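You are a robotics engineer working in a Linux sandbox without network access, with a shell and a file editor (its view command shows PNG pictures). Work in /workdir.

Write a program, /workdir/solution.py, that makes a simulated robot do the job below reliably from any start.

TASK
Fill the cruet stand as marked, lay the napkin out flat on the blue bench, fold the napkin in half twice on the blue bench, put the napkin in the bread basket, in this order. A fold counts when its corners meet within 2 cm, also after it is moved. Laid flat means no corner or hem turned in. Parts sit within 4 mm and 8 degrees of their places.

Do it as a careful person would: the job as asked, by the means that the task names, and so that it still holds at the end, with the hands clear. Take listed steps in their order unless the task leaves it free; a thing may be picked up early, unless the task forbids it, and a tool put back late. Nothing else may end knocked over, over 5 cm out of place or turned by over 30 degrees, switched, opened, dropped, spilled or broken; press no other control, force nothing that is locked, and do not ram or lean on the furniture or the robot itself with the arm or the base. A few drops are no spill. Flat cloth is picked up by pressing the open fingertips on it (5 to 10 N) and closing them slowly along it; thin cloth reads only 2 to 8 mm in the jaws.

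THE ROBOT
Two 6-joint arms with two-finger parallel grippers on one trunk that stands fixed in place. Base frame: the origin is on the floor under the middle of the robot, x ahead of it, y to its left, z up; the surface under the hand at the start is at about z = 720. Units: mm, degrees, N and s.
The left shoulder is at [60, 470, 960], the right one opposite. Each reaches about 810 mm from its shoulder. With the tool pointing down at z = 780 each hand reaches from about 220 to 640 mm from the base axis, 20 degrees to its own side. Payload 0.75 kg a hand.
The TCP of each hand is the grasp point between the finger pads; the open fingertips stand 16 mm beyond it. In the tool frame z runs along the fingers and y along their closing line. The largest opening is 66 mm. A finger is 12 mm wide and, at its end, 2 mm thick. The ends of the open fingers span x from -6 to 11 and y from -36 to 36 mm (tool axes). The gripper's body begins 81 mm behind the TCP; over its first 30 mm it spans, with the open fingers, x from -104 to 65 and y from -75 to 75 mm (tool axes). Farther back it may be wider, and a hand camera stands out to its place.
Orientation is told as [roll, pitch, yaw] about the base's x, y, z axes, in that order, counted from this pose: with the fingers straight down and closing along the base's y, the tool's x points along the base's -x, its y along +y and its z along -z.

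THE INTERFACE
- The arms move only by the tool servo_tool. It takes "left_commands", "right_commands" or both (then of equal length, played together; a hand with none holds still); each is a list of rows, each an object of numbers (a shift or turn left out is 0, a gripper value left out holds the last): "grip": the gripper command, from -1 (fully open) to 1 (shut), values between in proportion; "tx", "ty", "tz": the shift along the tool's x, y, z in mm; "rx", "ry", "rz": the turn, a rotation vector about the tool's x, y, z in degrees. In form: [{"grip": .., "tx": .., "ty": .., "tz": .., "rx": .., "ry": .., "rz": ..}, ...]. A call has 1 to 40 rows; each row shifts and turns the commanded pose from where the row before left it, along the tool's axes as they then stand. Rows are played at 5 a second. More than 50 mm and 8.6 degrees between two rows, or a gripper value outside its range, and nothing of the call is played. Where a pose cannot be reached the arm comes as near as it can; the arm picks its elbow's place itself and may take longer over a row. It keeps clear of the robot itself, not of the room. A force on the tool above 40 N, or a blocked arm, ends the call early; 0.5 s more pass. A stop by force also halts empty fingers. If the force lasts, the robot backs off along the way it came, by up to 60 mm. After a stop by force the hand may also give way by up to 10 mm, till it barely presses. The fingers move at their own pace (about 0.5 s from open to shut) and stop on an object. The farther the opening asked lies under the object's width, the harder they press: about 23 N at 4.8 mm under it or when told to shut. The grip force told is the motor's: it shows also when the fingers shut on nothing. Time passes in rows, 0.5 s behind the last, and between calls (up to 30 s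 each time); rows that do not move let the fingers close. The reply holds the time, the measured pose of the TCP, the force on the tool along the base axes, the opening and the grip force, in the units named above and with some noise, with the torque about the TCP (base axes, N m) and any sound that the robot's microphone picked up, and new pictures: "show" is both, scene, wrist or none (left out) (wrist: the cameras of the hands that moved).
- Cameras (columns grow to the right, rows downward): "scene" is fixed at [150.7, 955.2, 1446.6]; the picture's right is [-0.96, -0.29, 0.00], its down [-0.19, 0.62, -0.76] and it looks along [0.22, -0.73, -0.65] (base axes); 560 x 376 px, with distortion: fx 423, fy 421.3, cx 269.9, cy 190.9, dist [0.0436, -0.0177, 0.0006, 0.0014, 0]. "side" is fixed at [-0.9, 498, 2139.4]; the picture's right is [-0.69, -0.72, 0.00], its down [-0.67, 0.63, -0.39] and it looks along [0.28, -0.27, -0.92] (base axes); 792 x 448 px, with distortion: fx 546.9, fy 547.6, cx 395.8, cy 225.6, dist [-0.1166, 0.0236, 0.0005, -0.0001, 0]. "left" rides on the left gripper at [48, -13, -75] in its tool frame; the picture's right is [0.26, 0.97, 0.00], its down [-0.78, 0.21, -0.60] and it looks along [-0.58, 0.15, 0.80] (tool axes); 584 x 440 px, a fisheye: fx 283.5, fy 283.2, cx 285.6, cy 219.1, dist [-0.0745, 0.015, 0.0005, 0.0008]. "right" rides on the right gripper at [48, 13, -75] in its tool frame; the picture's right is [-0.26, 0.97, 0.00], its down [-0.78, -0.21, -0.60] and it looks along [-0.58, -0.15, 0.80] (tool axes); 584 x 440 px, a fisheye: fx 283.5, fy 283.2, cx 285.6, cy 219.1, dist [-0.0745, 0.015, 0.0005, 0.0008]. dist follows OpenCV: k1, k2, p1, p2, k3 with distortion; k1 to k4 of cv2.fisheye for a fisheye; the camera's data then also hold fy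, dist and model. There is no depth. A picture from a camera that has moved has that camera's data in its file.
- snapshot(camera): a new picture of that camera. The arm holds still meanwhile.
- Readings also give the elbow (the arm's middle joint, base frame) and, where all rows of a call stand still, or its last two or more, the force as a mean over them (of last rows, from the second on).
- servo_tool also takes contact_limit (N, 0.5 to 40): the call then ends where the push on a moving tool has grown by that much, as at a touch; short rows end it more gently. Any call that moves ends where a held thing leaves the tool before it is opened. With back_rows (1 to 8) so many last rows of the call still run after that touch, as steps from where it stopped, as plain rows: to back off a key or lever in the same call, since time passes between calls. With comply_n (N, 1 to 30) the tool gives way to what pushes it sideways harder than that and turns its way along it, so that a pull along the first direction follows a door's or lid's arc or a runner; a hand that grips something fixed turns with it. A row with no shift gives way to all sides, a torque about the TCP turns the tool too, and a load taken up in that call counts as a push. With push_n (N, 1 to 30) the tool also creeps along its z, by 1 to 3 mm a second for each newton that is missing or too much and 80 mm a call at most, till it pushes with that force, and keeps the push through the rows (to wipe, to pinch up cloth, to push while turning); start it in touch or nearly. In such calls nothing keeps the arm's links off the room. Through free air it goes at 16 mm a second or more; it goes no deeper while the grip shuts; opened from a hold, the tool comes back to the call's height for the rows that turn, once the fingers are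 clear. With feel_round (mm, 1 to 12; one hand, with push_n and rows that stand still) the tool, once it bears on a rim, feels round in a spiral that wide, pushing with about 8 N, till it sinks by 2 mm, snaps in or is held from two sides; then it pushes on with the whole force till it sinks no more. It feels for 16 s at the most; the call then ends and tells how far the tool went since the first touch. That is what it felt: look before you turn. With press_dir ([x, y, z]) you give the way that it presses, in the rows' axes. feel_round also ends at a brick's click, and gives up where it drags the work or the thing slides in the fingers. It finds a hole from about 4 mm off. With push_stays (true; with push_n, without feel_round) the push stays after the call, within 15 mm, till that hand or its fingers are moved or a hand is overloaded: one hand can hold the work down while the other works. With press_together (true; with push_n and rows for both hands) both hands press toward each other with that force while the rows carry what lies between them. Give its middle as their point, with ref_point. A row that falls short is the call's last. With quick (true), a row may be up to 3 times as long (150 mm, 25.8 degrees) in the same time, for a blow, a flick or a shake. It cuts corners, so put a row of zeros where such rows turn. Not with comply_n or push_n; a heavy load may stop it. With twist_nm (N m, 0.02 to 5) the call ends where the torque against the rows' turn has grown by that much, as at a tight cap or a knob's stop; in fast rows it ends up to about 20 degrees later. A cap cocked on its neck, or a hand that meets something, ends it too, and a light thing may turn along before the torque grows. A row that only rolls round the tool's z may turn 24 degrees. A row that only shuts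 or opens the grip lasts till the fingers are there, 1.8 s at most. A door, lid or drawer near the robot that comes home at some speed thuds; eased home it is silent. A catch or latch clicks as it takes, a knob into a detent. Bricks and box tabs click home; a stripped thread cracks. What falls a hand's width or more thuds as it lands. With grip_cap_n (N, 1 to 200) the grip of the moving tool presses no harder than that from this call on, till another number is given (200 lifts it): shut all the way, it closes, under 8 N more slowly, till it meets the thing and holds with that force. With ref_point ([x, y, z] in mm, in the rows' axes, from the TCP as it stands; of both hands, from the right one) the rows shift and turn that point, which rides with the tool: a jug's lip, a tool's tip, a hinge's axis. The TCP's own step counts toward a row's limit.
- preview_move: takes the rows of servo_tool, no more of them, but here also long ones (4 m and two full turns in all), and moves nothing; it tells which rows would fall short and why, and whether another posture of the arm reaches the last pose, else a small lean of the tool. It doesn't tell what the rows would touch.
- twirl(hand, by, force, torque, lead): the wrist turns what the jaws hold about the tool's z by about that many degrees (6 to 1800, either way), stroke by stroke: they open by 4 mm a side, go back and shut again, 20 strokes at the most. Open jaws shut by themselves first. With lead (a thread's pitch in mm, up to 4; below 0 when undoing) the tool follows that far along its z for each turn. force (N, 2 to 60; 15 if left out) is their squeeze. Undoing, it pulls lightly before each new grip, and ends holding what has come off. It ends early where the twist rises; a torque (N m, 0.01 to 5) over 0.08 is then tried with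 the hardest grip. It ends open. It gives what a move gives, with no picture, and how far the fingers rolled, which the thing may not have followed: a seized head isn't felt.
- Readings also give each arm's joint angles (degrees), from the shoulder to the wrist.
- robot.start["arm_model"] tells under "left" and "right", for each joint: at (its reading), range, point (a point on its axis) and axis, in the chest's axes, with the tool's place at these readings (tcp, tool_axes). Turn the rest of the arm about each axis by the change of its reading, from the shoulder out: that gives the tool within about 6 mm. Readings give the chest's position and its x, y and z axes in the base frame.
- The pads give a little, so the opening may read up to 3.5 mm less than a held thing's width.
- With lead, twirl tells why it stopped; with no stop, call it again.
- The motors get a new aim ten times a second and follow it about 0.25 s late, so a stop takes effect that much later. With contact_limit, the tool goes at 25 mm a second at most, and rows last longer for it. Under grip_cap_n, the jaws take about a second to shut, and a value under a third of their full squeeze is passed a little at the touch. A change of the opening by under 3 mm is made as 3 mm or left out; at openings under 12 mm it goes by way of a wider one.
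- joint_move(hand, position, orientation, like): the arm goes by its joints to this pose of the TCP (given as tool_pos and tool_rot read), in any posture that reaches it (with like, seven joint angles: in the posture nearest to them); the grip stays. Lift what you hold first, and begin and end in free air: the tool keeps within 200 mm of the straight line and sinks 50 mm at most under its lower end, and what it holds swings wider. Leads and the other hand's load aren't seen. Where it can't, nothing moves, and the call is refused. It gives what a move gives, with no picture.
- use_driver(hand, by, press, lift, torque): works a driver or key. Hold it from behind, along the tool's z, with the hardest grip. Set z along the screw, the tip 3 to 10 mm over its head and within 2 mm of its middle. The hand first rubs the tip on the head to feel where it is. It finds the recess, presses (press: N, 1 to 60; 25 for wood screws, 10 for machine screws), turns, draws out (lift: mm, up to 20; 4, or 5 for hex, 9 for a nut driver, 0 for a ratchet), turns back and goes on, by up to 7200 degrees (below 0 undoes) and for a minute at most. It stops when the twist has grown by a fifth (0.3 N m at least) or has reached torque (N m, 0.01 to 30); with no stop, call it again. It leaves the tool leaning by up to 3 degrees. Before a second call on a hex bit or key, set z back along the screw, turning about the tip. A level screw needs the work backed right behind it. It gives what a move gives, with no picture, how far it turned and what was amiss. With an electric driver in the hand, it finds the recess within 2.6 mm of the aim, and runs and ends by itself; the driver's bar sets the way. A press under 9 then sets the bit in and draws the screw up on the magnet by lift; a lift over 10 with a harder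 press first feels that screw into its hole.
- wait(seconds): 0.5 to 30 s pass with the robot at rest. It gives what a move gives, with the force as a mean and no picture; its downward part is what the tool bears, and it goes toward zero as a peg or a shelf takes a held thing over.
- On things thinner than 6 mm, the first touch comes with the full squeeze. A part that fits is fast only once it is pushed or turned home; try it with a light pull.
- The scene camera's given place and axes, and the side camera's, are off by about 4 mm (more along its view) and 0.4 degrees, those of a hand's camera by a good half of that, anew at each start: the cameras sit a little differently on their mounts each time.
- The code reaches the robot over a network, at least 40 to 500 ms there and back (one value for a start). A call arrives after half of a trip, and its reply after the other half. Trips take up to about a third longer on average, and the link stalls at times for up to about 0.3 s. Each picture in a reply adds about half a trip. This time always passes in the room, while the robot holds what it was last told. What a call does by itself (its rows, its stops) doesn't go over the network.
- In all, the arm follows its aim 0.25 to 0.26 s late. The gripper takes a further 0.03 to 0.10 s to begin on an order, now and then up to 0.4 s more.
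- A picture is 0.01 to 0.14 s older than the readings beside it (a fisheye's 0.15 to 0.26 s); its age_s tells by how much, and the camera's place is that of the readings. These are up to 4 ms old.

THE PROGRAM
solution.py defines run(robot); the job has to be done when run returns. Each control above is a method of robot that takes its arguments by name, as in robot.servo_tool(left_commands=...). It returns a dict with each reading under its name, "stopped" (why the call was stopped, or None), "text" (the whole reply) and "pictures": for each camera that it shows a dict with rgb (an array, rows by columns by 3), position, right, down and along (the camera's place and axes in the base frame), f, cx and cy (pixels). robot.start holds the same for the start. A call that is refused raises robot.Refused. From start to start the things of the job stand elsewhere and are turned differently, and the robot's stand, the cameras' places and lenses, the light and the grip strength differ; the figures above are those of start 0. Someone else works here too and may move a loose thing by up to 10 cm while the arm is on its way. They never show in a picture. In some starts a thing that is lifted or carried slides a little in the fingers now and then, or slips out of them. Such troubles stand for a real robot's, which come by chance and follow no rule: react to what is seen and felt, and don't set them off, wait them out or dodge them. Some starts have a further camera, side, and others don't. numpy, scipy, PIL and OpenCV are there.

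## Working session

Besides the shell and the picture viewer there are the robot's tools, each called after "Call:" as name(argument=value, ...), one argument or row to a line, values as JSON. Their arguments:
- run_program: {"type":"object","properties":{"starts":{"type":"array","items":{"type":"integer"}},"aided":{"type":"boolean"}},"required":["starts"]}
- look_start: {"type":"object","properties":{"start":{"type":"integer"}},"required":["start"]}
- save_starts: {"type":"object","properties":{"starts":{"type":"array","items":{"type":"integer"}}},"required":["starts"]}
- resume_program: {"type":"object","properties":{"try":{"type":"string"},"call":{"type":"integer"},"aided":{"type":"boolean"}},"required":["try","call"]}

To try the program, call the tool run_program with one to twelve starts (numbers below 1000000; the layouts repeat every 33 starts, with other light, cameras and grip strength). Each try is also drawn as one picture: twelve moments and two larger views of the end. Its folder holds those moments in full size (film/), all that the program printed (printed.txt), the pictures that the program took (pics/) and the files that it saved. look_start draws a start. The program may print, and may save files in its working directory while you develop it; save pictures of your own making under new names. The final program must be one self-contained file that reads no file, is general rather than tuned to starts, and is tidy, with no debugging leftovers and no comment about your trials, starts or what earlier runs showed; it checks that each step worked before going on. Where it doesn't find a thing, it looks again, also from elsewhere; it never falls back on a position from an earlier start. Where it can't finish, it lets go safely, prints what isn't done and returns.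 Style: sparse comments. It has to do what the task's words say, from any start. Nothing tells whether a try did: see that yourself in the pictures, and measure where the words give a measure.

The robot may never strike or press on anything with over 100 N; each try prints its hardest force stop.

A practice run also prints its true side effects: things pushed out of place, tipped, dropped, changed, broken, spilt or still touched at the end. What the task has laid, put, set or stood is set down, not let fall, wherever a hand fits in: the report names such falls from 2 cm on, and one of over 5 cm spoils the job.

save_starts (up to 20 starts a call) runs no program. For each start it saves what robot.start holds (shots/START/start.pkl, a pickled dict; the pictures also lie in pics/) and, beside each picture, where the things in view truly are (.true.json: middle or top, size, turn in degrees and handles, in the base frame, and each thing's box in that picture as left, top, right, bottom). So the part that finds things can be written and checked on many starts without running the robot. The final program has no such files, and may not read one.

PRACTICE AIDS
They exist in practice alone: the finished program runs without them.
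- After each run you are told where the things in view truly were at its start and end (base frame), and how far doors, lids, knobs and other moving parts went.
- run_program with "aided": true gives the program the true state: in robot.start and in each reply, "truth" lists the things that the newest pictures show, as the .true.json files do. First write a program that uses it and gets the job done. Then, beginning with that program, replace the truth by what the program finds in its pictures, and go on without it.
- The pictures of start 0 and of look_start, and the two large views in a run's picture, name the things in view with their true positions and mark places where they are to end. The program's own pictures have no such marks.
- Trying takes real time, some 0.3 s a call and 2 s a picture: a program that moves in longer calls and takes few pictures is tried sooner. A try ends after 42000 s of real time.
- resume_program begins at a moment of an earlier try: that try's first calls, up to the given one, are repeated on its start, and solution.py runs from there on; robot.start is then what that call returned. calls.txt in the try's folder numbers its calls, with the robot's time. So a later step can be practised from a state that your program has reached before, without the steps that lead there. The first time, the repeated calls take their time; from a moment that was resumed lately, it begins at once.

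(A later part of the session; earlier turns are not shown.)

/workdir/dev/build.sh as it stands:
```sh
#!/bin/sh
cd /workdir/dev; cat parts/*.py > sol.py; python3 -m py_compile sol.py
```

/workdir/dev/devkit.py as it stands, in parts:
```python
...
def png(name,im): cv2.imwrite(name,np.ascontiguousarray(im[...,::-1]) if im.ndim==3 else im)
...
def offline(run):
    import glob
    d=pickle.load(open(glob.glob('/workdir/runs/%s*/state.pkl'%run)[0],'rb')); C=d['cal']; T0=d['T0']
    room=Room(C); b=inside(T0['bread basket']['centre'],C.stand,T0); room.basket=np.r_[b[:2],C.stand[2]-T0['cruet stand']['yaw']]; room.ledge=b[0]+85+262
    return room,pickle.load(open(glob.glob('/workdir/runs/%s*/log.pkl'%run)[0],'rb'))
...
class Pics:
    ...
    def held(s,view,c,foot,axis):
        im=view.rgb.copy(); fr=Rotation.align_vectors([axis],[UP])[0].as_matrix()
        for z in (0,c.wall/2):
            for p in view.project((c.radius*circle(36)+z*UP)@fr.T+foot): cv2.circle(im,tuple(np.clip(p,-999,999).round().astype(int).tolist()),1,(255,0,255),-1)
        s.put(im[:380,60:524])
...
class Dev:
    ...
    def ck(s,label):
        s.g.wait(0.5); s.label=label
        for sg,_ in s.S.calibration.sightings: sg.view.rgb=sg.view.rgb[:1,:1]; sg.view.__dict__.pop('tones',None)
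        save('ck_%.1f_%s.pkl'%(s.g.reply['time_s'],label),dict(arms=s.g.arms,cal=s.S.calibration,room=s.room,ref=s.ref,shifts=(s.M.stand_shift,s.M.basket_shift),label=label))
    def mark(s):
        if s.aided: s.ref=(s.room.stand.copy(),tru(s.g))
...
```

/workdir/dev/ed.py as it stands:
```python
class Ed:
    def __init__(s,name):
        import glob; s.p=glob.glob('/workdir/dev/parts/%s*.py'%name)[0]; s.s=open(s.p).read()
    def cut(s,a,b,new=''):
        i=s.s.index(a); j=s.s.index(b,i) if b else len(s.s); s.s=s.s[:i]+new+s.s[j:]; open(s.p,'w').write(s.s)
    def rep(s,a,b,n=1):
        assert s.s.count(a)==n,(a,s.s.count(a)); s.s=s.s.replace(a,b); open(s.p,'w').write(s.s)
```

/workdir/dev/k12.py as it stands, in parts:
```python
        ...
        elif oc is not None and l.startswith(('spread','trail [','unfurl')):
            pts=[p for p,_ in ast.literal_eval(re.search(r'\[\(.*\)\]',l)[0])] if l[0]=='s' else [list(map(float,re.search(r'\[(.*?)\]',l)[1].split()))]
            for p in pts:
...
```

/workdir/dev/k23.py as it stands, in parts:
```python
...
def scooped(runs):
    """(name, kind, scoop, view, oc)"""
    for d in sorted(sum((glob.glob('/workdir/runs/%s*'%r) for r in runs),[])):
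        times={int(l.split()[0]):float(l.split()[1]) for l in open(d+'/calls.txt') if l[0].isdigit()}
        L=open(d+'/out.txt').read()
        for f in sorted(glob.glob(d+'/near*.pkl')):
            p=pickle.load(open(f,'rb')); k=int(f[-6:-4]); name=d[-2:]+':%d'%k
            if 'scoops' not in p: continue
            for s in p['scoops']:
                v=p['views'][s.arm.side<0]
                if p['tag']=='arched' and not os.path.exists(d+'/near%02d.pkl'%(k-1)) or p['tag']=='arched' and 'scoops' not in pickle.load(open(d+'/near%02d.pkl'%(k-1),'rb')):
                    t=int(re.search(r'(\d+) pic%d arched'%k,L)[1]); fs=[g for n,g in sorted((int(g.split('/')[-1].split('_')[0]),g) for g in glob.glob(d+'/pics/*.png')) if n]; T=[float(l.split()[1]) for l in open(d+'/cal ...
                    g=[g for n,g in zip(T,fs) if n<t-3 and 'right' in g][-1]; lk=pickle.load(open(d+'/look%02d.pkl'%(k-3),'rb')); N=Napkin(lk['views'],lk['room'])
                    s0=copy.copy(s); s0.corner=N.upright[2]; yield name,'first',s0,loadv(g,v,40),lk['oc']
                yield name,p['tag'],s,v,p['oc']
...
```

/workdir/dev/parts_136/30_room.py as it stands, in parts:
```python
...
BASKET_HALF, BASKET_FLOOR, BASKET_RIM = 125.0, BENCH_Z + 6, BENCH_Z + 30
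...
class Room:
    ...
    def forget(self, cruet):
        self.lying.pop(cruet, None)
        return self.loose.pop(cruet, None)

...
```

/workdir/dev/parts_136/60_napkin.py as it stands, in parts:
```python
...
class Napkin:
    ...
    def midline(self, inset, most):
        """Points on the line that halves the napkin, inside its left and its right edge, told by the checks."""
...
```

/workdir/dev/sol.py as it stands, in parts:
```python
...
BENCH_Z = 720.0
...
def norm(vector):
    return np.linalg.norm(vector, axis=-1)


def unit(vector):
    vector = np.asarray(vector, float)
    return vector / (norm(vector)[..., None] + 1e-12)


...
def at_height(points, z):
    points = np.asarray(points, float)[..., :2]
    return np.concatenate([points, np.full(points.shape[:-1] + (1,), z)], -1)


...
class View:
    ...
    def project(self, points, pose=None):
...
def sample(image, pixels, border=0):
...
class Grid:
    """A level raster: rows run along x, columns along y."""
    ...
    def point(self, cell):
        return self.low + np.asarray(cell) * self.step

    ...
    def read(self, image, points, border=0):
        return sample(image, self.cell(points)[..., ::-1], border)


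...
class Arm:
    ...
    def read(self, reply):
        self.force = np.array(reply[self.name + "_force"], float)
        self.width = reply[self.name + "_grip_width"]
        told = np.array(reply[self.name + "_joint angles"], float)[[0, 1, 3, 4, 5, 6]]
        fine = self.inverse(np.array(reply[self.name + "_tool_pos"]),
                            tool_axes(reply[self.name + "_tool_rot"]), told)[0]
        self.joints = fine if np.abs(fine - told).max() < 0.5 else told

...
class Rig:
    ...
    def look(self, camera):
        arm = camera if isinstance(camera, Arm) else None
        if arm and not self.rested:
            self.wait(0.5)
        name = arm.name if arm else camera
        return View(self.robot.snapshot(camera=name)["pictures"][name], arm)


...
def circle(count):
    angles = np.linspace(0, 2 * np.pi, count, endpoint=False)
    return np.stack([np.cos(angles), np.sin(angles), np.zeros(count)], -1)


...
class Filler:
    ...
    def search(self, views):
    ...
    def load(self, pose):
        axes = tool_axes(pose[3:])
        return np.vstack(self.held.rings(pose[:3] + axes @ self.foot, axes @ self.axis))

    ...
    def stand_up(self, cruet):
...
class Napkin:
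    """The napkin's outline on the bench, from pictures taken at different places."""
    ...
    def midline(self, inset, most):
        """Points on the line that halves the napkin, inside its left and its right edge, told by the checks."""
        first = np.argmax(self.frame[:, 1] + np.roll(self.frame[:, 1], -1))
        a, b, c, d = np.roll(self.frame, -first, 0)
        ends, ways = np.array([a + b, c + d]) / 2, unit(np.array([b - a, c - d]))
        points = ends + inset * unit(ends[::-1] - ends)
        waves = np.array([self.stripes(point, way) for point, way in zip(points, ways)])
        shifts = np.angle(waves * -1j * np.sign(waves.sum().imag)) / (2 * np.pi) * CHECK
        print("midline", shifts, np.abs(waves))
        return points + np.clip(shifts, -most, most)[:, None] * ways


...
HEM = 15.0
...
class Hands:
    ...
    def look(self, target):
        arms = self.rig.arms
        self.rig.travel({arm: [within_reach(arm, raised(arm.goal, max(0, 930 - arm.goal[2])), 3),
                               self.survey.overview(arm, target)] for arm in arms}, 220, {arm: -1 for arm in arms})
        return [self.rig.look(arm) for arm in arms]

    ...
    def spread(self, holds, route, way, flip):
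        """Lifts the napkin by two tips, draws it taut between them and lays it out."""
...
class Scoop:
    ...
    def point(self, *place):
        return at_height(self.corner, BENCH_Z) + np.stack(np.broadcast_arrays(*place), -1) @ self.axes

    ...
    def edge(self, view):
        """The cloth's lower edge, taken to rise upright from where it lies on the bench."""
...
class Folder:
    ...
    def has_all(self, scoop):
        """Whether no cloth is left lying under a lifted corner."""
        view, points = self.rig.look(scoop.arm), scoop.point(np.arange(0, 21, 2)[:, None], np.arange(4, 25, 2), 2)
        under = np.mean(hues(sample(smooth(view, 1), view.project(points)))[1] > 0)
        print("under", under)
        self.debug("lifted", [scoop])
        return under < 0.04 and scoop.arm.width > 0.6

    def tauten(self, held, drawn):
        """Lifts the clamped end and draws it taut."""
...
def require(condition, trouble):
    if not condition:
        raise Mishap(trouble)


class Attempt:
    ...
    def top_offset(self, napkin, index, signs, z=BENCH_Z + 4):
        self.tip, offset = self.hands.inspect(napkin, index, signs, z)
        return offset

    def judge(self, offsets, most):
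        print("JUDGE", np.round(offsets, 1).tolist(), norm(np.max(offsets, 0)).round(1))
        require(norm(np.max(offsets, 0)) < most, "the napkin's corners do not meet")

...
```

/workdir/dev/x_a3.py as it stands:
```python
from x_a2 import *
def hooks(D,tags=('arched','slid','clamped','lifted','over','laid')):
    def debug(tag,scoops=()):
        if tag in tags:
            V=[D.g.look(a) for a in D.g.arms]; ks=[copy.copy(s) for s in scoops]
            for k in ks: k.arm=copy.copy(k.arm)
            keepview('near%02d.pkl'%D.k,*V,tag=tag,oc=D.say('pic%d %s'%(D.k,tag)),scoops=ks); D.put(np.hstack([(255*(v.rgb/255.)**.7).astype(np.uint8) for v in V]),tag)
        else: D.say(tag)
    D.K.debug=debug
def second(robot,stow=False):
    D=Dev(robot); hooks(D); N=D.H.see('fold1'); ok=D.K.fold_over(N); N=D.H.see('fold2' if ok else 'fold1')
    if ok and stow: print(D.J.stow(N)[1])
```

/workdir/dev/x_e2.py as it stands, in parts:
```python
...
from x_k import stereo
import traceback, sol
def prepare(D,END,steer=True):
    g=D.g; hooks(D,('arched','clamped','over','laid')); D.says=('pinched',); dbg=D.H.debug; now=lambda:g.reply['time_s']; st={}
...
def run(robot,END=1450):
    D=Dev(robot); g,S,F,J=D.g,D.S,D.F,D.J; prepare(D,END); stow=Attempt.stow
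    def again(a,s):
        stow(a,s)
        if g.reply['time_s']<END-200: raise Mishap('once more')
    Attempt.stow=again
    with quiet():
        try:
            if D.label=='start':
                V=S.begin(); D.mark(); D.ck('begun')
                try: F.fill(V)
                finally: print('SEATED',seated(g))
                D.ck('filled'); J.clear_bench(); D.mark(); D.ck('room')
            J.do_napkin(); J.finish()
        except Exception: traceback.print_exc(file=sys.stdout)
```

```bash
cd /workdir/dev; sed -n '/^class Filler/,/def fill/p' parts/55_fill.py | cut -c1-150
```

```text
class Filler:
    def __init__(self, rig, survey, mover):
        self.rig, self.survey, self.mover, self.room, self.arm = rig, survey, mover, survey.room, rig.left
        self.held = self.foot = self.axis = self.bands = None  # the cruet in the hand, and how it sits there
        self.tried, self.relayed, self.doubted, self.regripped, self.failed, self.righted = [], [], [], [], [], []

    def search(self, views):
        room = self.room
        for shift in (None, 80, 0, 160):
            if shift is not None:
                views = [self.survey.find_stand()] + self.survey.sweep(shift) + self.survey.sweep(-60)
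            for cruet in CRUETS:
                if cruet not in room.feet() and views:
                    self.locate(cruet, views, (170, room.stand[1] - 470), (800, room.stand[1] + 470), shift is not None)
            if len(room.feet()) == len(CRUETS):
                return

    def locate(self, cruet, views, low, high, may_lie=True):
        room = self.room
        room.forget(cruet)
        foot, upright = spot(cruet, views, room, low, high), 0
        if foot is not None:
            room.loose[cruet], upright = foot, pose_scores(cruet, cruet.body, views, foot, UP)
        if may_lie:
            foot, axis, score = spot_lying(cruet, views, room, low, high)
            print("locate", cruet.name, len(views), "upright %.2f lying %.2f" % (upright, score), foot, round(heading(axis)))  # dev
            if score > max(0.35, upright):
                room.loose[cruet], room.lying[cruet] = foot, axis

    def load(self, pose):
        axes = tool_axes(pose[3:])
        return np.vstack(self.held.rings(pose[:3] + axes @ self.foot, axes @ self.axis))

    def clear(self, poses, width, margin):
        return all(in_reach(self.arm, pose, 2) and self.room.clearance(self.arm, pose, width) > margin
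                   and (not self.held or self.room.gap(self.load(pose)).min() > margin) for pose in poses)

    def glide(self, goal, width=None, speed=170):
        """Up, across and down, as low as the things on the way allow."""
        arm = self.arm
        for level in range(int(max(arm.goal[2], goal[2])), 1040, 20) or [max(arm.goal[2], goal[2])]:
            ends = [within_reach(arm, raised(pose, max(0, level - pose[2])), 3) for pose in (arm.goal, goal)]
            steps = int(max(norm(ends[1][:3] - ends[0][:3]) / 25, norm(ends[1][3:] - ends[0][3:]) / 10)) + 2
            if self.clear(np.linspace(*ends, steps), max(arm.width, width or 0), 16):
                break
        self.go(ends[:1], 120)
        self.go([ends[1], goal], speed, width)

    def go(self, route, speed, width=None, **options):
        stopped = self.rig.move({self.arm: route}, speed, width and {self.arm: grip_for(width)}, **options)
        if self.held and self.arm.width < 2 * self.held.radius - 8:
            self.held = None
            for cruet in CRUETS:
                self.room.forget(cruet)
            raise Mishap("a cruet slipped out of the hand")
        if stopped:
            raise Mishap("the left arm was stopped on its way: " + stopped)

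    def best_turn(self, pose, pivot, width, rises, without=(), enough=7):
        """The pose turned about the upright so that it has the most room, and that room."""
        arm, best = self.arm, (-99, pose)
        radial = heading(pose[:2] - arm.shoulder[:2])
        for yaw in sorted(range(-160, 161, 10), key=abs):
            turned = np.r_[(pose[:3] - pivot) @ about_z(radial + yaw - pose[5]).T + pivot, pose[3:5], radial + yaw]
            if best[0] < enough and in_reach(arm, [turned, raised(turned, 70)], 5):
                room = 99
                for rise in rises:
                    if room > best[0]:
                        room = min(room, self.room.clearance(arm, raised(turned, rise), width, without))
                best = max(best, (room, turned), key=lambda entry: entry[0])
        return best

    def grasp_at(self, cruet, foot, pitch):
        return self.best_turn(np.r_[foot + (cruet.wall - 1) * UP, 0, pitch, 0], foot, opening(cruet), (0, 25, 55))

    def release_at(self, cruet, pose, foot):
        return self.best_turn(pose, foot, 2 * cruet.radius + 8, (2, 25, 55), (cruet,), 7 + 6 * self.failed.count(cruet))

    def plan(self, cruet, target):
        """The grasp that leaves the most room both where the cruet stands and at the target, and that room."""
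        best = (-99, None)
        for pitch in np.roll(PITCHES, -self.failed.count(cruet)):
            room, grasp = self.grasp_at(cruet, self.room.loose[cruet], pitch) if best[0] < 6 else (-99, None)
            if room > best[0]:
                pose = np.r_[target + (cruet.wall - 1) * UP, 0, pitch, 0]
                best = max(best, (min(room, self.release_at(cruet, pose, target)[0]), grasp), key=lambda entry: entry[0])
        return best

    def look_at(self, foot, yaw):
        for distance, slant in itertools.product(range(250, 451, 25), (26, 34, 42, 50)):
            pose = viewpoint(self.arm, foot + 30 * UP, yaw, slant, distance)
            if in_reach(self.arm, pose, 6) and self.clear([pose], 66, 25):
                self.glide(pose, 66, 220)
                return self.rig.look(self.arm)
        return self.survey.see(self.arm, self.survey.overview(self.arm, foot))

    def check(self, cruet, yaw):
        """Looks at a cruet and its neighbours from near by; returns the picture if they are where they were thought."""
        room = self.room
        known, same = room.loose[cruet], True
        for turned in (35, -35):
            view = self.look_at(known, yaw + turned)
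            found = confirm(cruet, view, room, known)
            if found is not None:
                break
        print("check", cruet.name, None if found is None else found - known)
        for other, foot in list(room.loose.items()):
            near = other is not cruet and other not in room.lying and norm(foot - known) < 200
            if near and shows(view, room, other) and self.doubted.count(other) < 2:
                feet = at_height(Grid(foot[:2] - 9, foot[:2] + 10, 3).points, BENCH_Z)
                if upright_scores(other, [view], feet).max() < 0.07 and confirm(other, view, room, foot) is None:
                    print("doubt", other.name)
                    self.doubted.append(other)
                    room.forget(other)
                    same = False
        if found is None:
            room.forget(cruet)
            return None
        room.loose[cruet] = found
        return view if same else None

    def refit(self, cruet, views, foot, way):
        """The best fit from several first guesses along a line, or None."""
        foot, share = max((fit_cruet(cruet, views, foot + shift * way, (8, 6, 4, 3)) for shift in (0, -4, 4, -9, 9)),
                          key=lambda fit: fit[1] - 0.012 * norm(fit[0] - foot))
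        return foot if share > 0.55 else None

    def pick(self, cruet, grasp):
        rig, arm, room = self.rig, self.arm, self.room
        planned = room.loose[cruet]
        view = self.check(cruet, grasp[5])
        if view is None:
            return False
        way, above = at_height(toward(grasp[5]), 0), cruet.height - cruet.wall + 28
        self.glide(raised(grasp + np.r_[room.loose[cruet] - planned, 0, 0, 0], above), opening(cruet))
        rig.settle([arm], 2, 2)
        close = rig.look(arm)
        known = room.forget(cruet)
        pixels = close.project(known + np.array([[0, 0, 20], [0, 0, cruet.wall - 10]]) - 0.9 * cruet.radius * way)
        foot = self.refit(cruet, [view, close], known, way)
        print("hover", None if foot is None else foot - known, sample(likeness(close, BLUE), pixels), fit_cruet(cruet, [close], known)[1])
        self.debug("hover", close)
        if foot is None or fit_cruet(cruet, [close], foot)[1] < 0.3:
            return False
        grasp = grasp + np.r_[foot - planned, 0, 0, 0]
        self.go([raised(grasp, above - 10), grasp], 70)
        rig.settle([arm], 1.5, 3)
        rig.set_grip({arm: 1}, 5)
        print("width", arm.width, arm.pose() - grasp)
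        if not -5 < arm.width - 2 * cruet.radius < 2:
            self.let_go(66, 90)
            return False
        view = rig.look(arm)
        position, axes = view.tool
        foot = at_height(foot - axes[:, 1] * (axes[:, 1] @ (foot - position)), BENCH_Z)
        fitted = self.refit(cruet, [view], foot, way)
        print("held", None if fitted is None else (fitted - foot) @ way)
        foot = foot if fitted is None else foot + way * (way @ (fitted - foot))
        self.held, self.foot, self.axis = cruet, axes.T @ (foot - position), axes.T @ UP
        self.bands = bands(cruet, view, foot, UP)
        self.debug("grasp", view)
        self.go([raised(arm.goal, 15)], 50)
        return True

    def has_slid(self, view):
        """Follows a small slide of the held cruet; tells of a larger one."""
        position, axes = view.tool
        shift, agreement = band_shift(self.bands, bands(self.held, view, position + axes @ self.foot, axes @ self.axis))
        print("slide", shift, round(agreement, 2))
        if agreement > 0.4 and abs(shift) <= 5:
            self.foot = self.foot - shift * self.axis * (abs(shift) > 1)
            return False
        self.regripped.append(self.held)
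        return self.regripped.count(self.held) <= 2

    def let_go(self, width, rise):
        self.held = None
        self.rig.set_grip({self.arm: grip_for(width)}, 4)
        self.go([within_reach(self.arm, raised(self.arm.goal, rise), 2)], 70)

    def over(self, foot, pose):
        """The pose, shifted so that the held cruet's foot is at a place."""
        return np.r_[foot - tool_axes(pose[3:]) @ self.foot, pose[3:]]

    def aim(self, view):
        """Where the hand's camera sees the middle of the well, or None."""
        self.debug("aim", view)
        hidden = self.room.hidden(view, 4)
        for rings in self.load(self.arm.pose()).reshape(-1, 24, 3):
            paint_hull(hidden, view, rings + 2.5 * unit(rings - rings.mean(0)))
        sighting = Sighting(view, self.room.stand, hidden, (12, 8, 5, 3, 2, 2))
        print("aim", sighting.count, round(sighting.share, 2))
        if not sighting.sure(30):
            return None
        ray = view.axes @ sighting.axes.T @ (self.held.well - sighting.position)
        depth = STAND_TOP - view.position[2]
        print("   well", view.position + ray - on_stand(self.room.stand, self.held.well))
        return view.position + ray * np.clip(ray[2], depth - 2.5, depth + 2.5) / ray[2]

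    def sink(self, goal):
        """Lowers the held cruet; returns whether it got there without bearing on anything."""
        self.go([goal], 25, pressing=True)
        print("down", self.arm.pose() - goal)
        return self.arm.pose()[2] < goal[2] + 2.5

    def insert(self):
        """Lowers the held cruet into its well; returns whether it got to the bottom."""
        rig, arm, cruet = self.rig, self.arm, self.held
        seat = self.room.seat(cruet)
        room, pose = self.release_at(cruet, self.over(seat, arm.goal), seat)
        print("place", round(room, 1), pose)
        if room < -1:
            return False
        self.glide(raised(pose, 42), speed=150)
        rig.settle([arm], 1.5, 2)
        view = rig.look(arm)
        well = None if self.has_slid(view) else self.aim(view)
        for nudge in ([0, 0], [-2, 0], [2, 0]) if well is not None else ():
            self.go([self.over(well + 5 * UP, pose)], 50)
            for _ in range(2):
                rig.settle([arm], 0.6, 4)
                seen = self.aim(rig.look(arm))
                well = well if seen is None else seen
                mouth = well + about_z(pose[5])[:, :2] @ nudge
                print("off", (arm.pose() - self.over(mouth, pose))[:3])
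                if norm((arm.pose() - self.over(mouth, pose))[:2]) < 0.8:
                    break
                self.go([self.over(mouth + 5 * UP, pose)], 50)
            goal = self.over(mouth - 6 * UP, pose)
            if self.sink(goal) and self.sink(raised(goal, 7 - STAND_TOP + WELL_FLOOR)):
                self.let_go(2 * cruet.radius + 9, cruet.height - cruet.wall + 30)
                return True
        self.go([raised(arm.goal, pose[2] + 48 - arm.goal[2])], 50)
        return False

    def free_spot(self):
        """A place on the bench with room all round, in easy reach."""
        feet = at_height(Grid((300, 100), (560, 640), 20).points, BENCH_Z).reshape(-1, 3)
        feet = feet[feet[:, 1] > self.room.basket[1] + 490]
        feet = feet[feet[:, 1] < self.room.basket[1] + 760]
        costs = 0.15 * np.abs(norm(feet - self.arm.shoulder) - 480) - np.minimum(self.room.gap(feet + 10 * UP), 120)
        return feet[np.argmin(costs)]

    def lower(self, pose):
        """Lowers the held cruet till it bears on the bench, and lets go."""
        cruet = self.held
        self.rig.settle([self.arm], 1.5, 2)
        for height in range(24, -17, -5):
            self.go([raised(pose, height)], 30, pressing=True)
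            if self.arm.pose()[2] > pose[2] + height + 4.5:
                break
        print("set down at", height)
        self.let_go(opening(cruet), cruet.height - cruet.wall + 30)

    def set_down(self):
        cruet, foot = self.held, self.free_spot()
        pose = self.release_at(cruet, self.over(foot, self.arm.goal), foot)[1]
        self.glide(raised(pose, 30), speed=150)
        self.lower(pose)
        self.room.loose[cruet] = foot

    def swing(self, goal, width=None):
        """Up, across by the joints, and down: the way for a hand that leans far over."""
        arm, best = self.arm, (-99, None)
        for rise in range(0, 241, 40):
            level = min(arm.goal[2], goal[2]) + rise
            ends = [within_reach(arm, raised(pose, max(0, level - pose[2])), 4) for pose in (arm.goal, goal)]
            first, last = (arm.posture(pose)[0] for pose in ends)
            poses = [arm.pose(q) for q in np.linspace(first, last, int(norm(last - first) / 4) + 2)]
            gaps = [self.room.clearance(arm, pose, 66) for pose in poses[::2]]
            gaps += [tip_of(pose)[2] - BENCH_Z for pose in poses]
            for points in map(self.load, poses if self.held else ()):
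                gaps += [self.room.gap(points).min(), points[:, 2].min() - BENCH_Z]
            best = max(best, (min(gaps), poses), key=lambda entry: entry[0])
            if best[0] > 18:
                break
        print("swing", rise, round(best[0]), len(best[1]))  # dev
        self.go(best[1][:1], 120)
        self.go(best[1][1:] + [goal], 200, width)

    def across(self, cruet, foot, axis, lean):
        """The grasps across a lying cruet, leaning toward its cap, with the room they have."""
        middle = at_height(foot + (cruet.wall - 8) * axis, BENCH_Z + max(cruet.radius, 23))
        radial = heading(middle - self.arm.shoulder)
        for sign in (1, -1):
            pose = np.r_[middle, 0, sign * lean, radial + wrap(heading(sign * axis) - radial)]
            poses = [raised(pose, rise) for rise in (0, 25, 55)]
            if in_reach(self.arm, poses, 4):
                yield min(self.room.clearance(self.arm, pose, opening(cruet)) for pose in poses), pose

    def plan_lift(self, cruet):
        """A grasp and a release that stand a lying cruet up, or else lay it where that can be done."""
        room, place, plans = self.room, self.free_spot(), []
        radial = heading(place - self.arm.shoulder)
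        for lean in (45, 40, 35, 20, 0, -20, -35):
            for space, grasp in self.across(cruet, room.loose[cruet], room.lying[cruet], lean):
                if lean > 30:
                    pose = np.r_[place + (cruet.wall - 8) * UP, 0, grasp[4] - 90 * np.sign(grasp[4]), 0]
                    releases = [self.release_at(cruet, pose, place)]
                else:
                    axes = at_height(toward(radial + np.array([100, -100])).T, 0)
                    releases = [entry for axis in axes for entry in self.across(cruet, place - 40 * axis, axis, lean)
                                if np.sign(toward(entry[1][5]) @ axis[:2]) == np.sign(toward(grasp[5]) @ room.lying[cruet][:2])]
                plans += [(min(space, spare, 5) - 3 * (lean < 30), grasp, release, lean > 30) for spare, release in releases]
        return max(plans, key=lambda plan: plan[0], default=(-99,))

    def roll(self, cruet):
        """Rolls a lying cruet toward the open bench, with the shut fingertips behind it or else on its top."""
        arm, room, radius, axis = self.arm, self.room, cruet.radius, self.room.lying[cruet]
        middle = room.loose[cruet] + cruet.wall / 2 * axis
        worth = lambda point: min(room.gap(point, (cruet,)), 50) - 0.15 * abs(norm(point - arm.shoulder) - 500)
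        way = max(np.cross(UP, axis), np.cross(axis, UP), key=lambda way: worth(middle + 50 * way))
        radial = heading(middle - arm.shoulder)
        yaw = radial + wrap(2 * (heading(axis) - radial)) / 2
        for on_top, lean, flip in itertools.product((False, True), (0, 12, -12, 24, -24, 36, -36), (0, 180)):
            behind = radius / 2 if on_top else (radius + 11) / toward(lean)[0]
            tip = middle - behind * way + on_top * (radius - 7) * UP
            turned = radial + wrap(yaw + flip - radial)
            pose = tipped(tip, turn(lean * np.cross(UP, way)) @ tool_axes([0, 0, turned]), turned)
            end = pose + np.r_[(radius + 14 if on_top else 65) * way, 0, 0, 0]
            route = [raised(pose, 55), pose, end, raised(end, 55)]
            if in_reach(arm, route, 4) and min(room.clearance(arm, pose, 2, (cruet,)) for pose in route) > 2:
                print("roll", cruet.name, on_top, lean, way)  # dev
                self.swing(route[0], 2)
                self.go([raised(pose, 30)], 70)
                self.rig.settle([arm], 1.5, 3)
                self.go(route[1:3], 25, pressing=True)
                self.go(route[3:], 70)
                room.loose[cruet] = room.loose[cruet] + (15 if on_top else 55) * way
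                self.swing(NEUTRAL)
                return

    def stand_up(self, cruet):
        rig, arm, room = self.rig, self.arm, self.room
        self.righted.append(cruet)
        middle = at_height(room.loose[cruet] + cruet.height / 2 * room.lying[cruet], BENCH_Z)
        views = [self.look_at(middle, heading(middle - arm.shoulder) + turned) for turned in (55, -55)]
        self.locate(cruet, views, middle[:2] - 90, middle[:2] + 90)
        if cruet not in room.lying:
            return
        space, *plan = self.plan_lift(cruet)
        print("lift", cruet.name, round(space, 1), plan)  # dev
        if space < -2:
            self.roll(cruet)
            return
        grasp, release, upright = plan
        self.swing(raised(grasp, 55), opening(cruet))
        self.go([raised(grasp, 25)], 70)
        rig.settle([arm], 1.5, 3)
        self.go([grasp], 40)
        rig.settle([arm], 1.5, 3)
        rig.set_grip({arm: 1}, 5)
        print("width", arm.width, arm.pose() - grasp)  # dev
        position, axes = arm.frame()
        axis, foot = room.lying[cruet], room.forget(cruet)
        if -5 < arm.width - 2 * cruet.radius < 2:
            self.held, self.foot, self.axis = cruet, axes.T @ (foot - position) * [1, 0, 1], axes.T @ axis
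            self.go([raised(grasp, 40)], 50)
            self.swing(raised(release, 30))
            self.lower(release)
            axes = tool_axes(release[3:])
            room.loose[cruet] = at_height(release[:3] + axes @ self.foot, BENCH_Z + cruet.radius * (not upright))
            if not upright:
                room.lying[cruet] = unit(at_height(axes @ self.axis, 0))
        else:
            self.let_go(66, 60)
        self.swing(NEUTRAL)

    def make_way(self):
        """Draws the stand out from under the robot's deck, where that leaves the hand no room."""
        lack = max(min(270 + 10 * self.failed.count(cruet), 300) - self.room.seat(cruet)[0]
                   for cruet in CRUETS if cruet not in self.room.seated)
        step = self.mover.free_step(np.array([max(lack, 0), 0]))
        if step[0] > 8:
            self.mover.slide_stand(step)

    def next_move(self):
        """The cruet to take next, its grasp, and whether it can go straight to its well."""
        room, plans = self.room, []
        for cruet in sorted(CRUETS, key=lambda cruet: self.tried.count(cruet) // 3):
            if cruet in room.loose and cruet not in room.lying and self.tried.count(cruet) < 9:
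                space, grasp = self.plan(cruet, room.seat(cruet))
                print("plan", cruet.name, round(space, 1), grasp)
                if space > 3.5:
                    return cruet, grasp, True
                spare, other = self.plan(cruet, self.free_spot())
                if spare > 3.5 and norm(room.loose[cruet] - self.free_spot()) > 60 and cruet not in self.relayed:
                    return cruet, other, False
                plans += [(space, cruet, grasp)] if space > -1 else []
        return (*max(plans, key=lambda plan: plan[0])[1:], True) if plans else (None, None, False)

    def recover(self):
        """Frees the hand after a move that went wrong."""
        if self.held:
            self.go([within_reach(self.arm, raised(self.arm.goal, 30), 2)], 50)
            self.set_down()
        else:
            self.let_go(min(66, self.arm.width + 40), 40)

    def move_cruet(self, cruet, grasp, direct):
        self.tried.append(cruet)
        if self.pick(cruet, grasp):
            if direct and self.insert():
                self.room.seated.append(cruet)
            else:
                (self.failed if direct else self.relayed).append(cruet)
                self.set_down()
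                self.survey.find_stand()

    def inspect(self):
        """Strikes off the cruets whose wells are seen to be empty."""
        view, room = self.survey.find_stand(), self.room
        for cruet in CRUETS:
            shoulder = view.project(room.seat(cruet) + (cruet.wall - 10) * UP + 0.75 * cruet.radius * circle(24))
            wood = np.minimum(likeness(view, WOOD), 1 - likeness(view, cruet.lit))
            print("inspect", cruet.name, sample(wood, shoulder).mean().round(2))  # dev
            if sample(wood, shoulder).mean() > 0.65:
                room.seated.remove(cruet)

    def fill(self, views):
```

```bash
cd /workdir/dev; sed -n '/^class Room/,/def clearance/p' parts/30_room.py | head -50; python3 - <<'E'
from ed import Ed
e=Ed('55')
e.rep('''        room = self.room
        self.search(views)
        for _ in range(45):''','''        room, searches = self.room, 0
        self.search(views)
        for _ in range(45):''')
e.rep('''                    self.stand_up(fallen)
                else:
''','''                    self.stand_up(fallen)
                elif searches < 3:
                    room.doubtful, searches = {cruet: room.forget(cruet) for cruet in list(room.loose)}, searches + 1
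                else:
''')
e=Ed('40')
e.rep('''    best, found = 0.06, None
''','''    scores[norm(feet - room.doubtful.get(cruet, 0)) < 40] *= 0.5
    best, found = 0.06, None
''')
e=Ed('70')
e.rep('napkin.midline(HEM, 14)','napkin.midline(np.array([[HEM], [HEM + 7]]), 14)')
e.rep('2 * abs(x - 410)','2 * abs(x - 420)')
e.rep('for x in range(400, 451, 5)','for x in range(405, 456, 5)')
e=Ed('75')
e.rep('scoop.point(0, edge[0, 1], 0)[:2]','scoop.point(0, min(edge[0, 1], 4), 0)[:2]')
e.rep('''        """Lifts the clamped end and draws it taut."""''','''        """Lifts the clamped end and draws it taut; tells whether it held."""''')
e.rep('''        drawn.deep += lag + 3
''','''        drawn.deep += lag + 3
        return lag > 2
''')
e.rep('''        self.tauten(open_, creased)
        if self.has_all(open_) and creased.arm.width > 0.6:''','''        if self.tauten(open_, creased) and self.has_all(open_) and creased.arm.width > 0.6:''')
e.rep('end.grasp, end.deep = start.grasp, start.deep','end.grasp, end.deep = start.grasp + 3, start.deep')
e=Ed('80')
e.rep('''        print("JUDGE", np.round(offsets, 1).tolist(), norm(np.max(offsets, 0)).round(1))
        require(norm(np.max(offsets, 0)) < most, "the napkin's corners do not meet")
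''','''        spread = max(norm(np.subtract(a, b)) for a, b in itertools.combinations(offsets, 2))
        print("JUDGE", np.round(offsets, 1).tolist(), spread.round(1))
        require(spread < most, "the napkin's corners do not meet")

    def judge_stack(self, top):
        second = np.where(np.minimum(top, self.bottom) > 3, 0, top + self.upper)
        self.judge([top, second, self.bottom, self.bottom + self.lower], STACK_SPREAD)
''')
e.rep('self.upper = self.lower = None','self.upper = self.lower = self.bottom = None')
e.rep('self.judge([self.upper, self.lower, [self.overhangs[1], 0]], STRIP_SPREAD)','self.judge([[0, 0], self.upper, self.lower, [self.overhangs[1], 0]], STRIP_SPREAD)')
e.rep('self.lower = self.lower + np.maximum(','self.bottom = np.maximum(')
e.rep('''        self.judge([top + self.upper, self.lower], STACK_SPREAD)
        return square''','''        self.judge_stack(top)
        return square''')
e.rep('''        top = self.top_offset(square, 0, -self.weave, BASKET_FLOOR + 5)
        self.judge([top + self.upper, self.lower], STACK_SPREAD)''','''        self.judge_stack(self.top_offset(square, 0, -self.weave, BASKET_FLOOR + 5))''')
e.rep('13.0, 16.0','13.0, 17.0')
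E
grep -n "def midline" -A4 parts/60_napkin.py
```

```text
class Room:
    """What is known to stand on and around the bench."""

    def __init__(self, calibration):
        self.calibration = calibration
        self.ledge, self.basket, self.seated = None, None, []
        self.loose, self.lying = {}, {}  # the feet of the cruets on the bench, and the axes of those that lie

    @property
    def stand(self):
        return self.calibration.stand

    def seat(self, cruet, stand=None):
        return at_height(on_stand(self.stand if stand is None else stand, cruet.well), WELL_FLOOR)

    def feet(self, stand=None):
        return {**self.loose, **{cruet: self.seat(cruet, stand) for cruet in self.seated}}

    def forget(self, cruet):
        self.lying.pop(cruet, None)
        return self.loose.pop(cruet, None)

    def hidden(self, view, margin=6, but=None, stand=None):
        """Where a picture shows fingers or cruets."""
        mask = blind(view, margin)
        for cruet, foot in self.feet(stand).items():
            for points in cruet.rings(foot, self.lying.get(cruet, UP), 2) if cruet is not but else ():
                points[:, 2] = np.maximum(points[:, 2], STAND_TOP if cruet in self.seated else 0)
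                paint_hull(mask, view, points)
        return mask

    def in_basket(self, points, margin=0):
        return from_block(at_height(points, 0), self.basket, BASKET_HALF, 2000).max() < -margin

    @property
    def front(self):
        return max(self.ledge[0] - 540, DECK_EDGE)

    def before_ledge(self, points):
        return self.ledge[0] + self.ledge[1] * points[..., 1] - points[..., 0]

    def gap(self, points, without=()):
        """How far each point is from the nearest thing, the bench's top aside."""
        z, gaps = points[..., 2], [from_deck(points)]
        if self.ledge:
            gaps.append(self.before_ledge(points) - 4 + 0.6 * np.maximum(z - BENCH_Z - 60, 0))
        if self.basket is not None and "basket" not in without:
            gaps.append(np.maximum(from_block(points, self.basket, BASKET_HALF, BASKET_RIM),
                                   -from_block(points, self.basket, BASKET_HALF - 14, 2000)))
        if "stand" not in without:
270:    def midline(self, inset, most):
271-        """Points on the line that halves the napkin, inside its left and its right edge, told by the checks."""
272-        first = np.argmax(self.frame[:, 1] + np.roll(self.frame[:, 1], -1))
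273-        a, b, c, d = np.roll(self.frame, -first, 0)
274-        ends, ways = np.array([a + b, c + d]) / 2, unit(np.array([b - a, c - d]))
```

```bash
cd /workdir/dev; python3 - <<'E'
from ed import Ed
e=Ed('30')
e.rep('''and the axes of those that lie
''','''and the axes of those that lie
        self.doubtful = {}  # where cruets seemed to stand that could not be taken
''')
e=Ed('80')
e.rep('[self.overhangs[1], 0]], STRIP','[max(self.overhangs[1], 0), 0]], STRIP')
e=Ed('70')
e.rep('napkin.midline(np.array([[HEM], [HEM + 7]]), 14)','napkin.midline([HEM, HEM + 7], 14)')
e=Ed('60')
e.rep('def midline(self, inset, most)','def midline(self, insets, most)')
e.rep('ends + inset * unit(','ends + np.c_[insets] * unit(')
s=open('x_e2.py').read().replace(" D.ck('begun')","").replace("D.mark();\n","D.mark()\n").replace("import traceback, sol","import traceback, sol\nRoom.doubtful={}"); open('x_e2.py','w').write(s)
E
./build.sh; cat > k27.py <<'E'
from devkit import *
import re,ast
out=[]
for spec in sys.argv[1:]:
    r,ks=spec.split(':'); d=glob.glob('/workdir/runs/%s*'%r)[0]; L=open(d+'/out.txt').read(); a,b=map(int,ks.split('-'))
    for k in range(a,b+1):
        f=d+'/look%02d.pkl'%k
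        if not os.path.exists(f): continue
        lk=pickle.load(open(f,'rb')); N=Napkin(lk['views'],lk['room']); G=Grid((170,-280),(700,280),2.); v=lk['views'][0]
        im=np.ascontiguousarray(sample(v.rgb,v.project(at_height(G.points,BENCH_Z+3))).astype(np.uint8)[::-1,::-1]); px=lambda p:(int((280-p[1])/2),int((700-p[0])/2))
        for c in N.corners: cv2.putText(im,'%d/%d'%(100*c.trueness,c.opening),(px(c.tip)[0]-15,px(c.tip)[1]-6),0,.36,(0,0,0),1)
        for i,q in enumerate(lk['oc']): cv2.circle(im,px(q),4,[(0,255,0),(0,0,255),(0,255,255),(255,0,255)][i],-1)
        m=re.search(r'pic%d look.*?\n(.*?)(pic\d+ look|$)'%k,L,re.S); l=m and re.search(r'(spread|trail) .*',m[1])
        if l and 'undo' not in l[0]:
            pts=[p for p,_ in ast.literal_eval(re.search(r'\[\(.*\)\]',l[0])[0])] if l[1]=='spread' else [list(map(float,re.search(r'\[(.*?)\]',l[0])[1].split()))]
            for p in pts: cv2.circle(im,px(p),9,(255,255,0),2)
        cv2.putText(im,'%s:%d'%(r[-2:],k),(2,12),0,.45,(255,255,255),1); out.append(im)
out+=[out[0]*0]*(-len(out)%6); png('o.png',np.vstack([np.hstack(out[k:k+6]) for k in range(0,len(out),6)]))
E
python3 k27.py 136_start48:0-10 136_start52:0-6 136_start49:12-20
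```

```text
(no output)
```

View /workdir/dev/o.png

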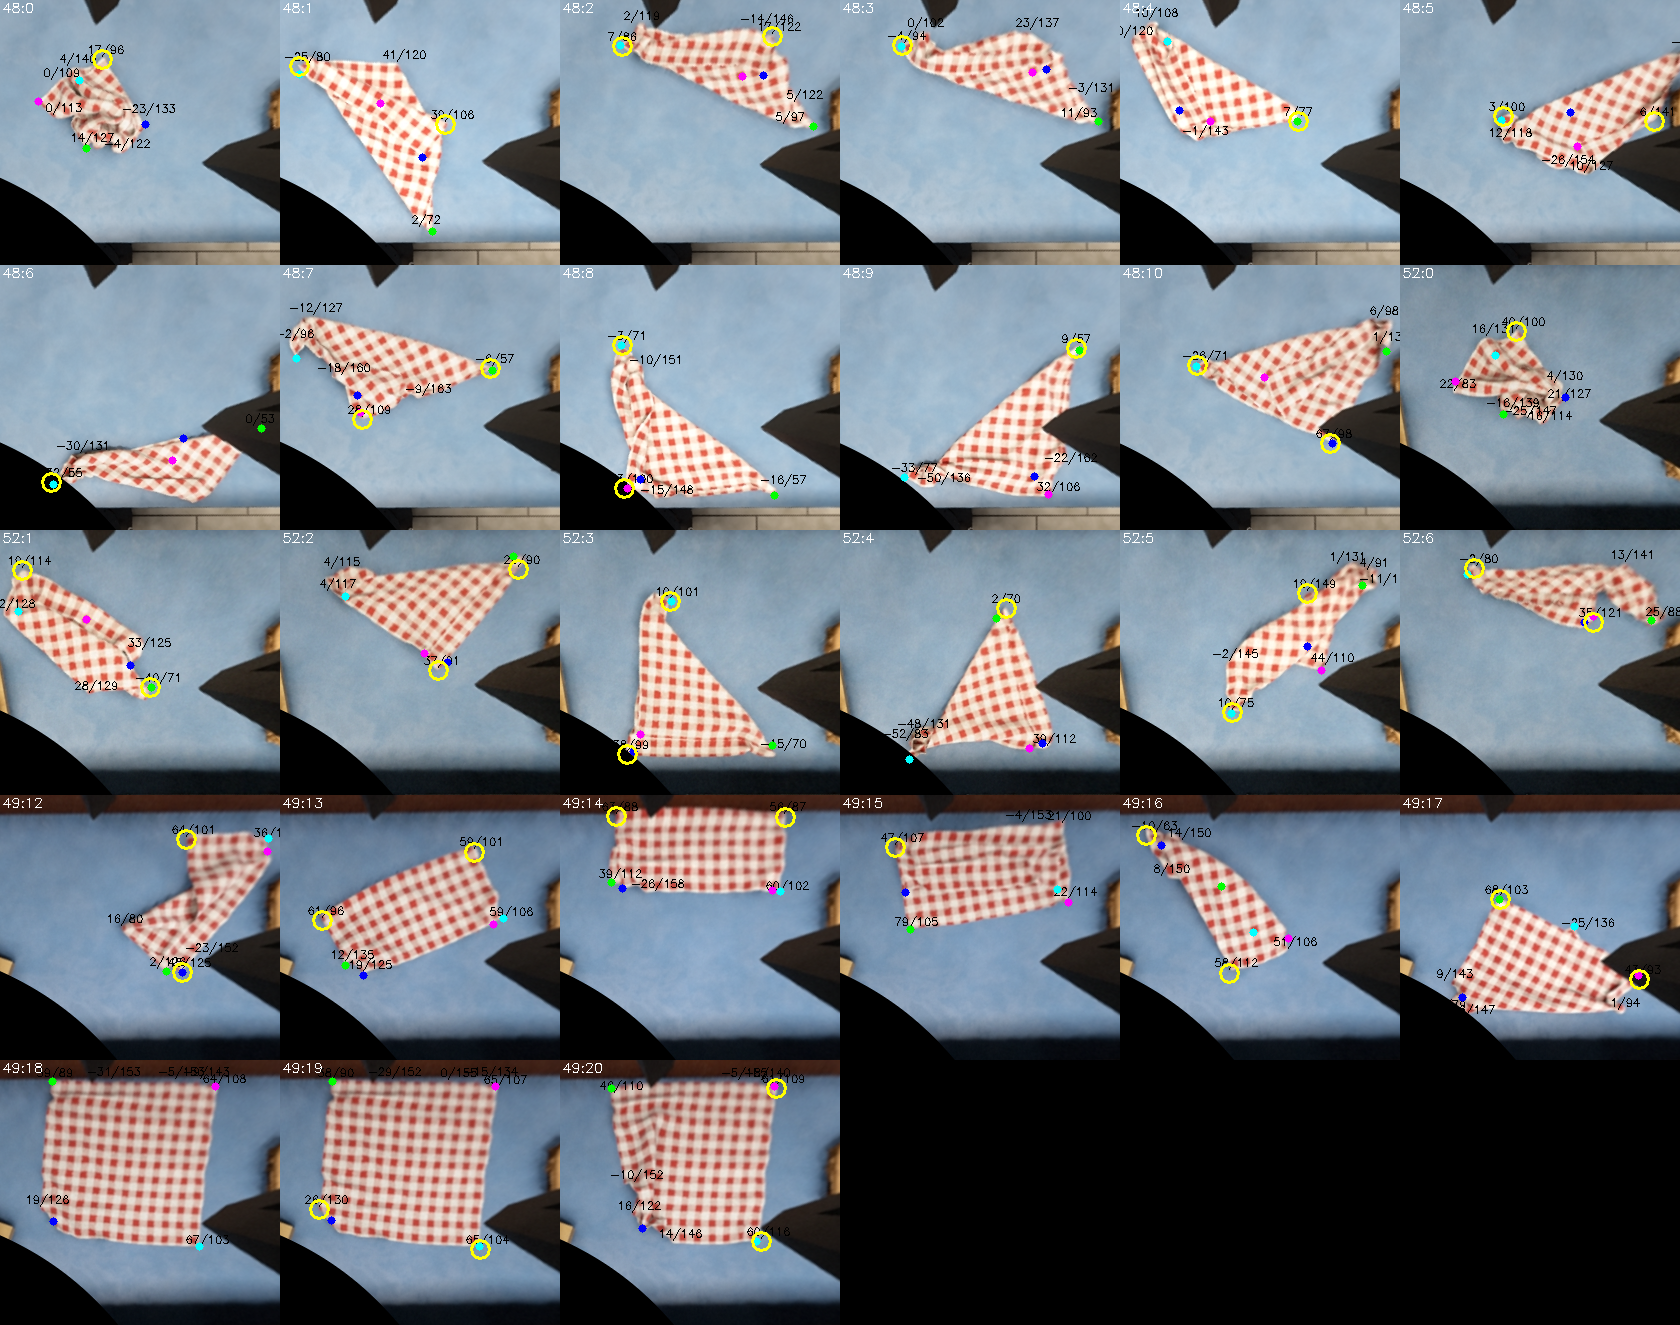

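```bash
cd /workdir/dev; cat ../solution.py; sed -n '/def run/,$p' x_e2.py; python3 k22.py 136_start52 52:24 2>&1 | tail -1 | cut -c1-200; python3 - <<'E'
from devkit import *
lk=pickle.load(open(glob.glob('/workdir/runs/136_start51*/look08.pkl')[0],'rb')); N=Napkin(lk['views'],lk['room']); print(N.midline([15,22],14),N.frame)
E
```

```text
import sys; sys.path.insert(0,'/workdir/dev')
from x_e2 import run
def run(robot,END=1450):
    D=Dev(robot); g,S,F,J=D.g,D.S,D.F,D.J; prepare(D,END); stow=Attempt.stow
    def again(a,s):
        stow(a,s)
        if g.reply['time_s']<END-200: raise Mishap('once more')
    Attempt.stow=again
    with quiet():
        try:
            if D.label=='start':
                V=S.begin(); D.mark()
                try: F.fill(V)
                finally: print('SEATED',seated(g))
                D.ck('filled'); J.clear_bench(); D.mark(); D.ck('room')
            J.do_napkin(); J.finish()
        except Exception: traceback.print_exc(file=sys.stdout)
52:24 714 [241. 582.] {'go': [10, 69, 34, 51], 'take_end': [25, 27, 5, 77], 'take_hems': [24, 20, 5, 1], 'slide_in': [28, 38, 2, 6], 'unload': [24, 21, 28, 2], 'clamp': [28, 38, -6, 70], 'take_crease'
midline [7.1 2.3] [1.6 1.4]
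[[ 417.2  165.7]
 [ 439.9 -127.8]] [[ 274.6 -163.9]
 [ 612.5 -135.3]
 [ 582.   195.3]
 [ 264.8  167.3]]
```

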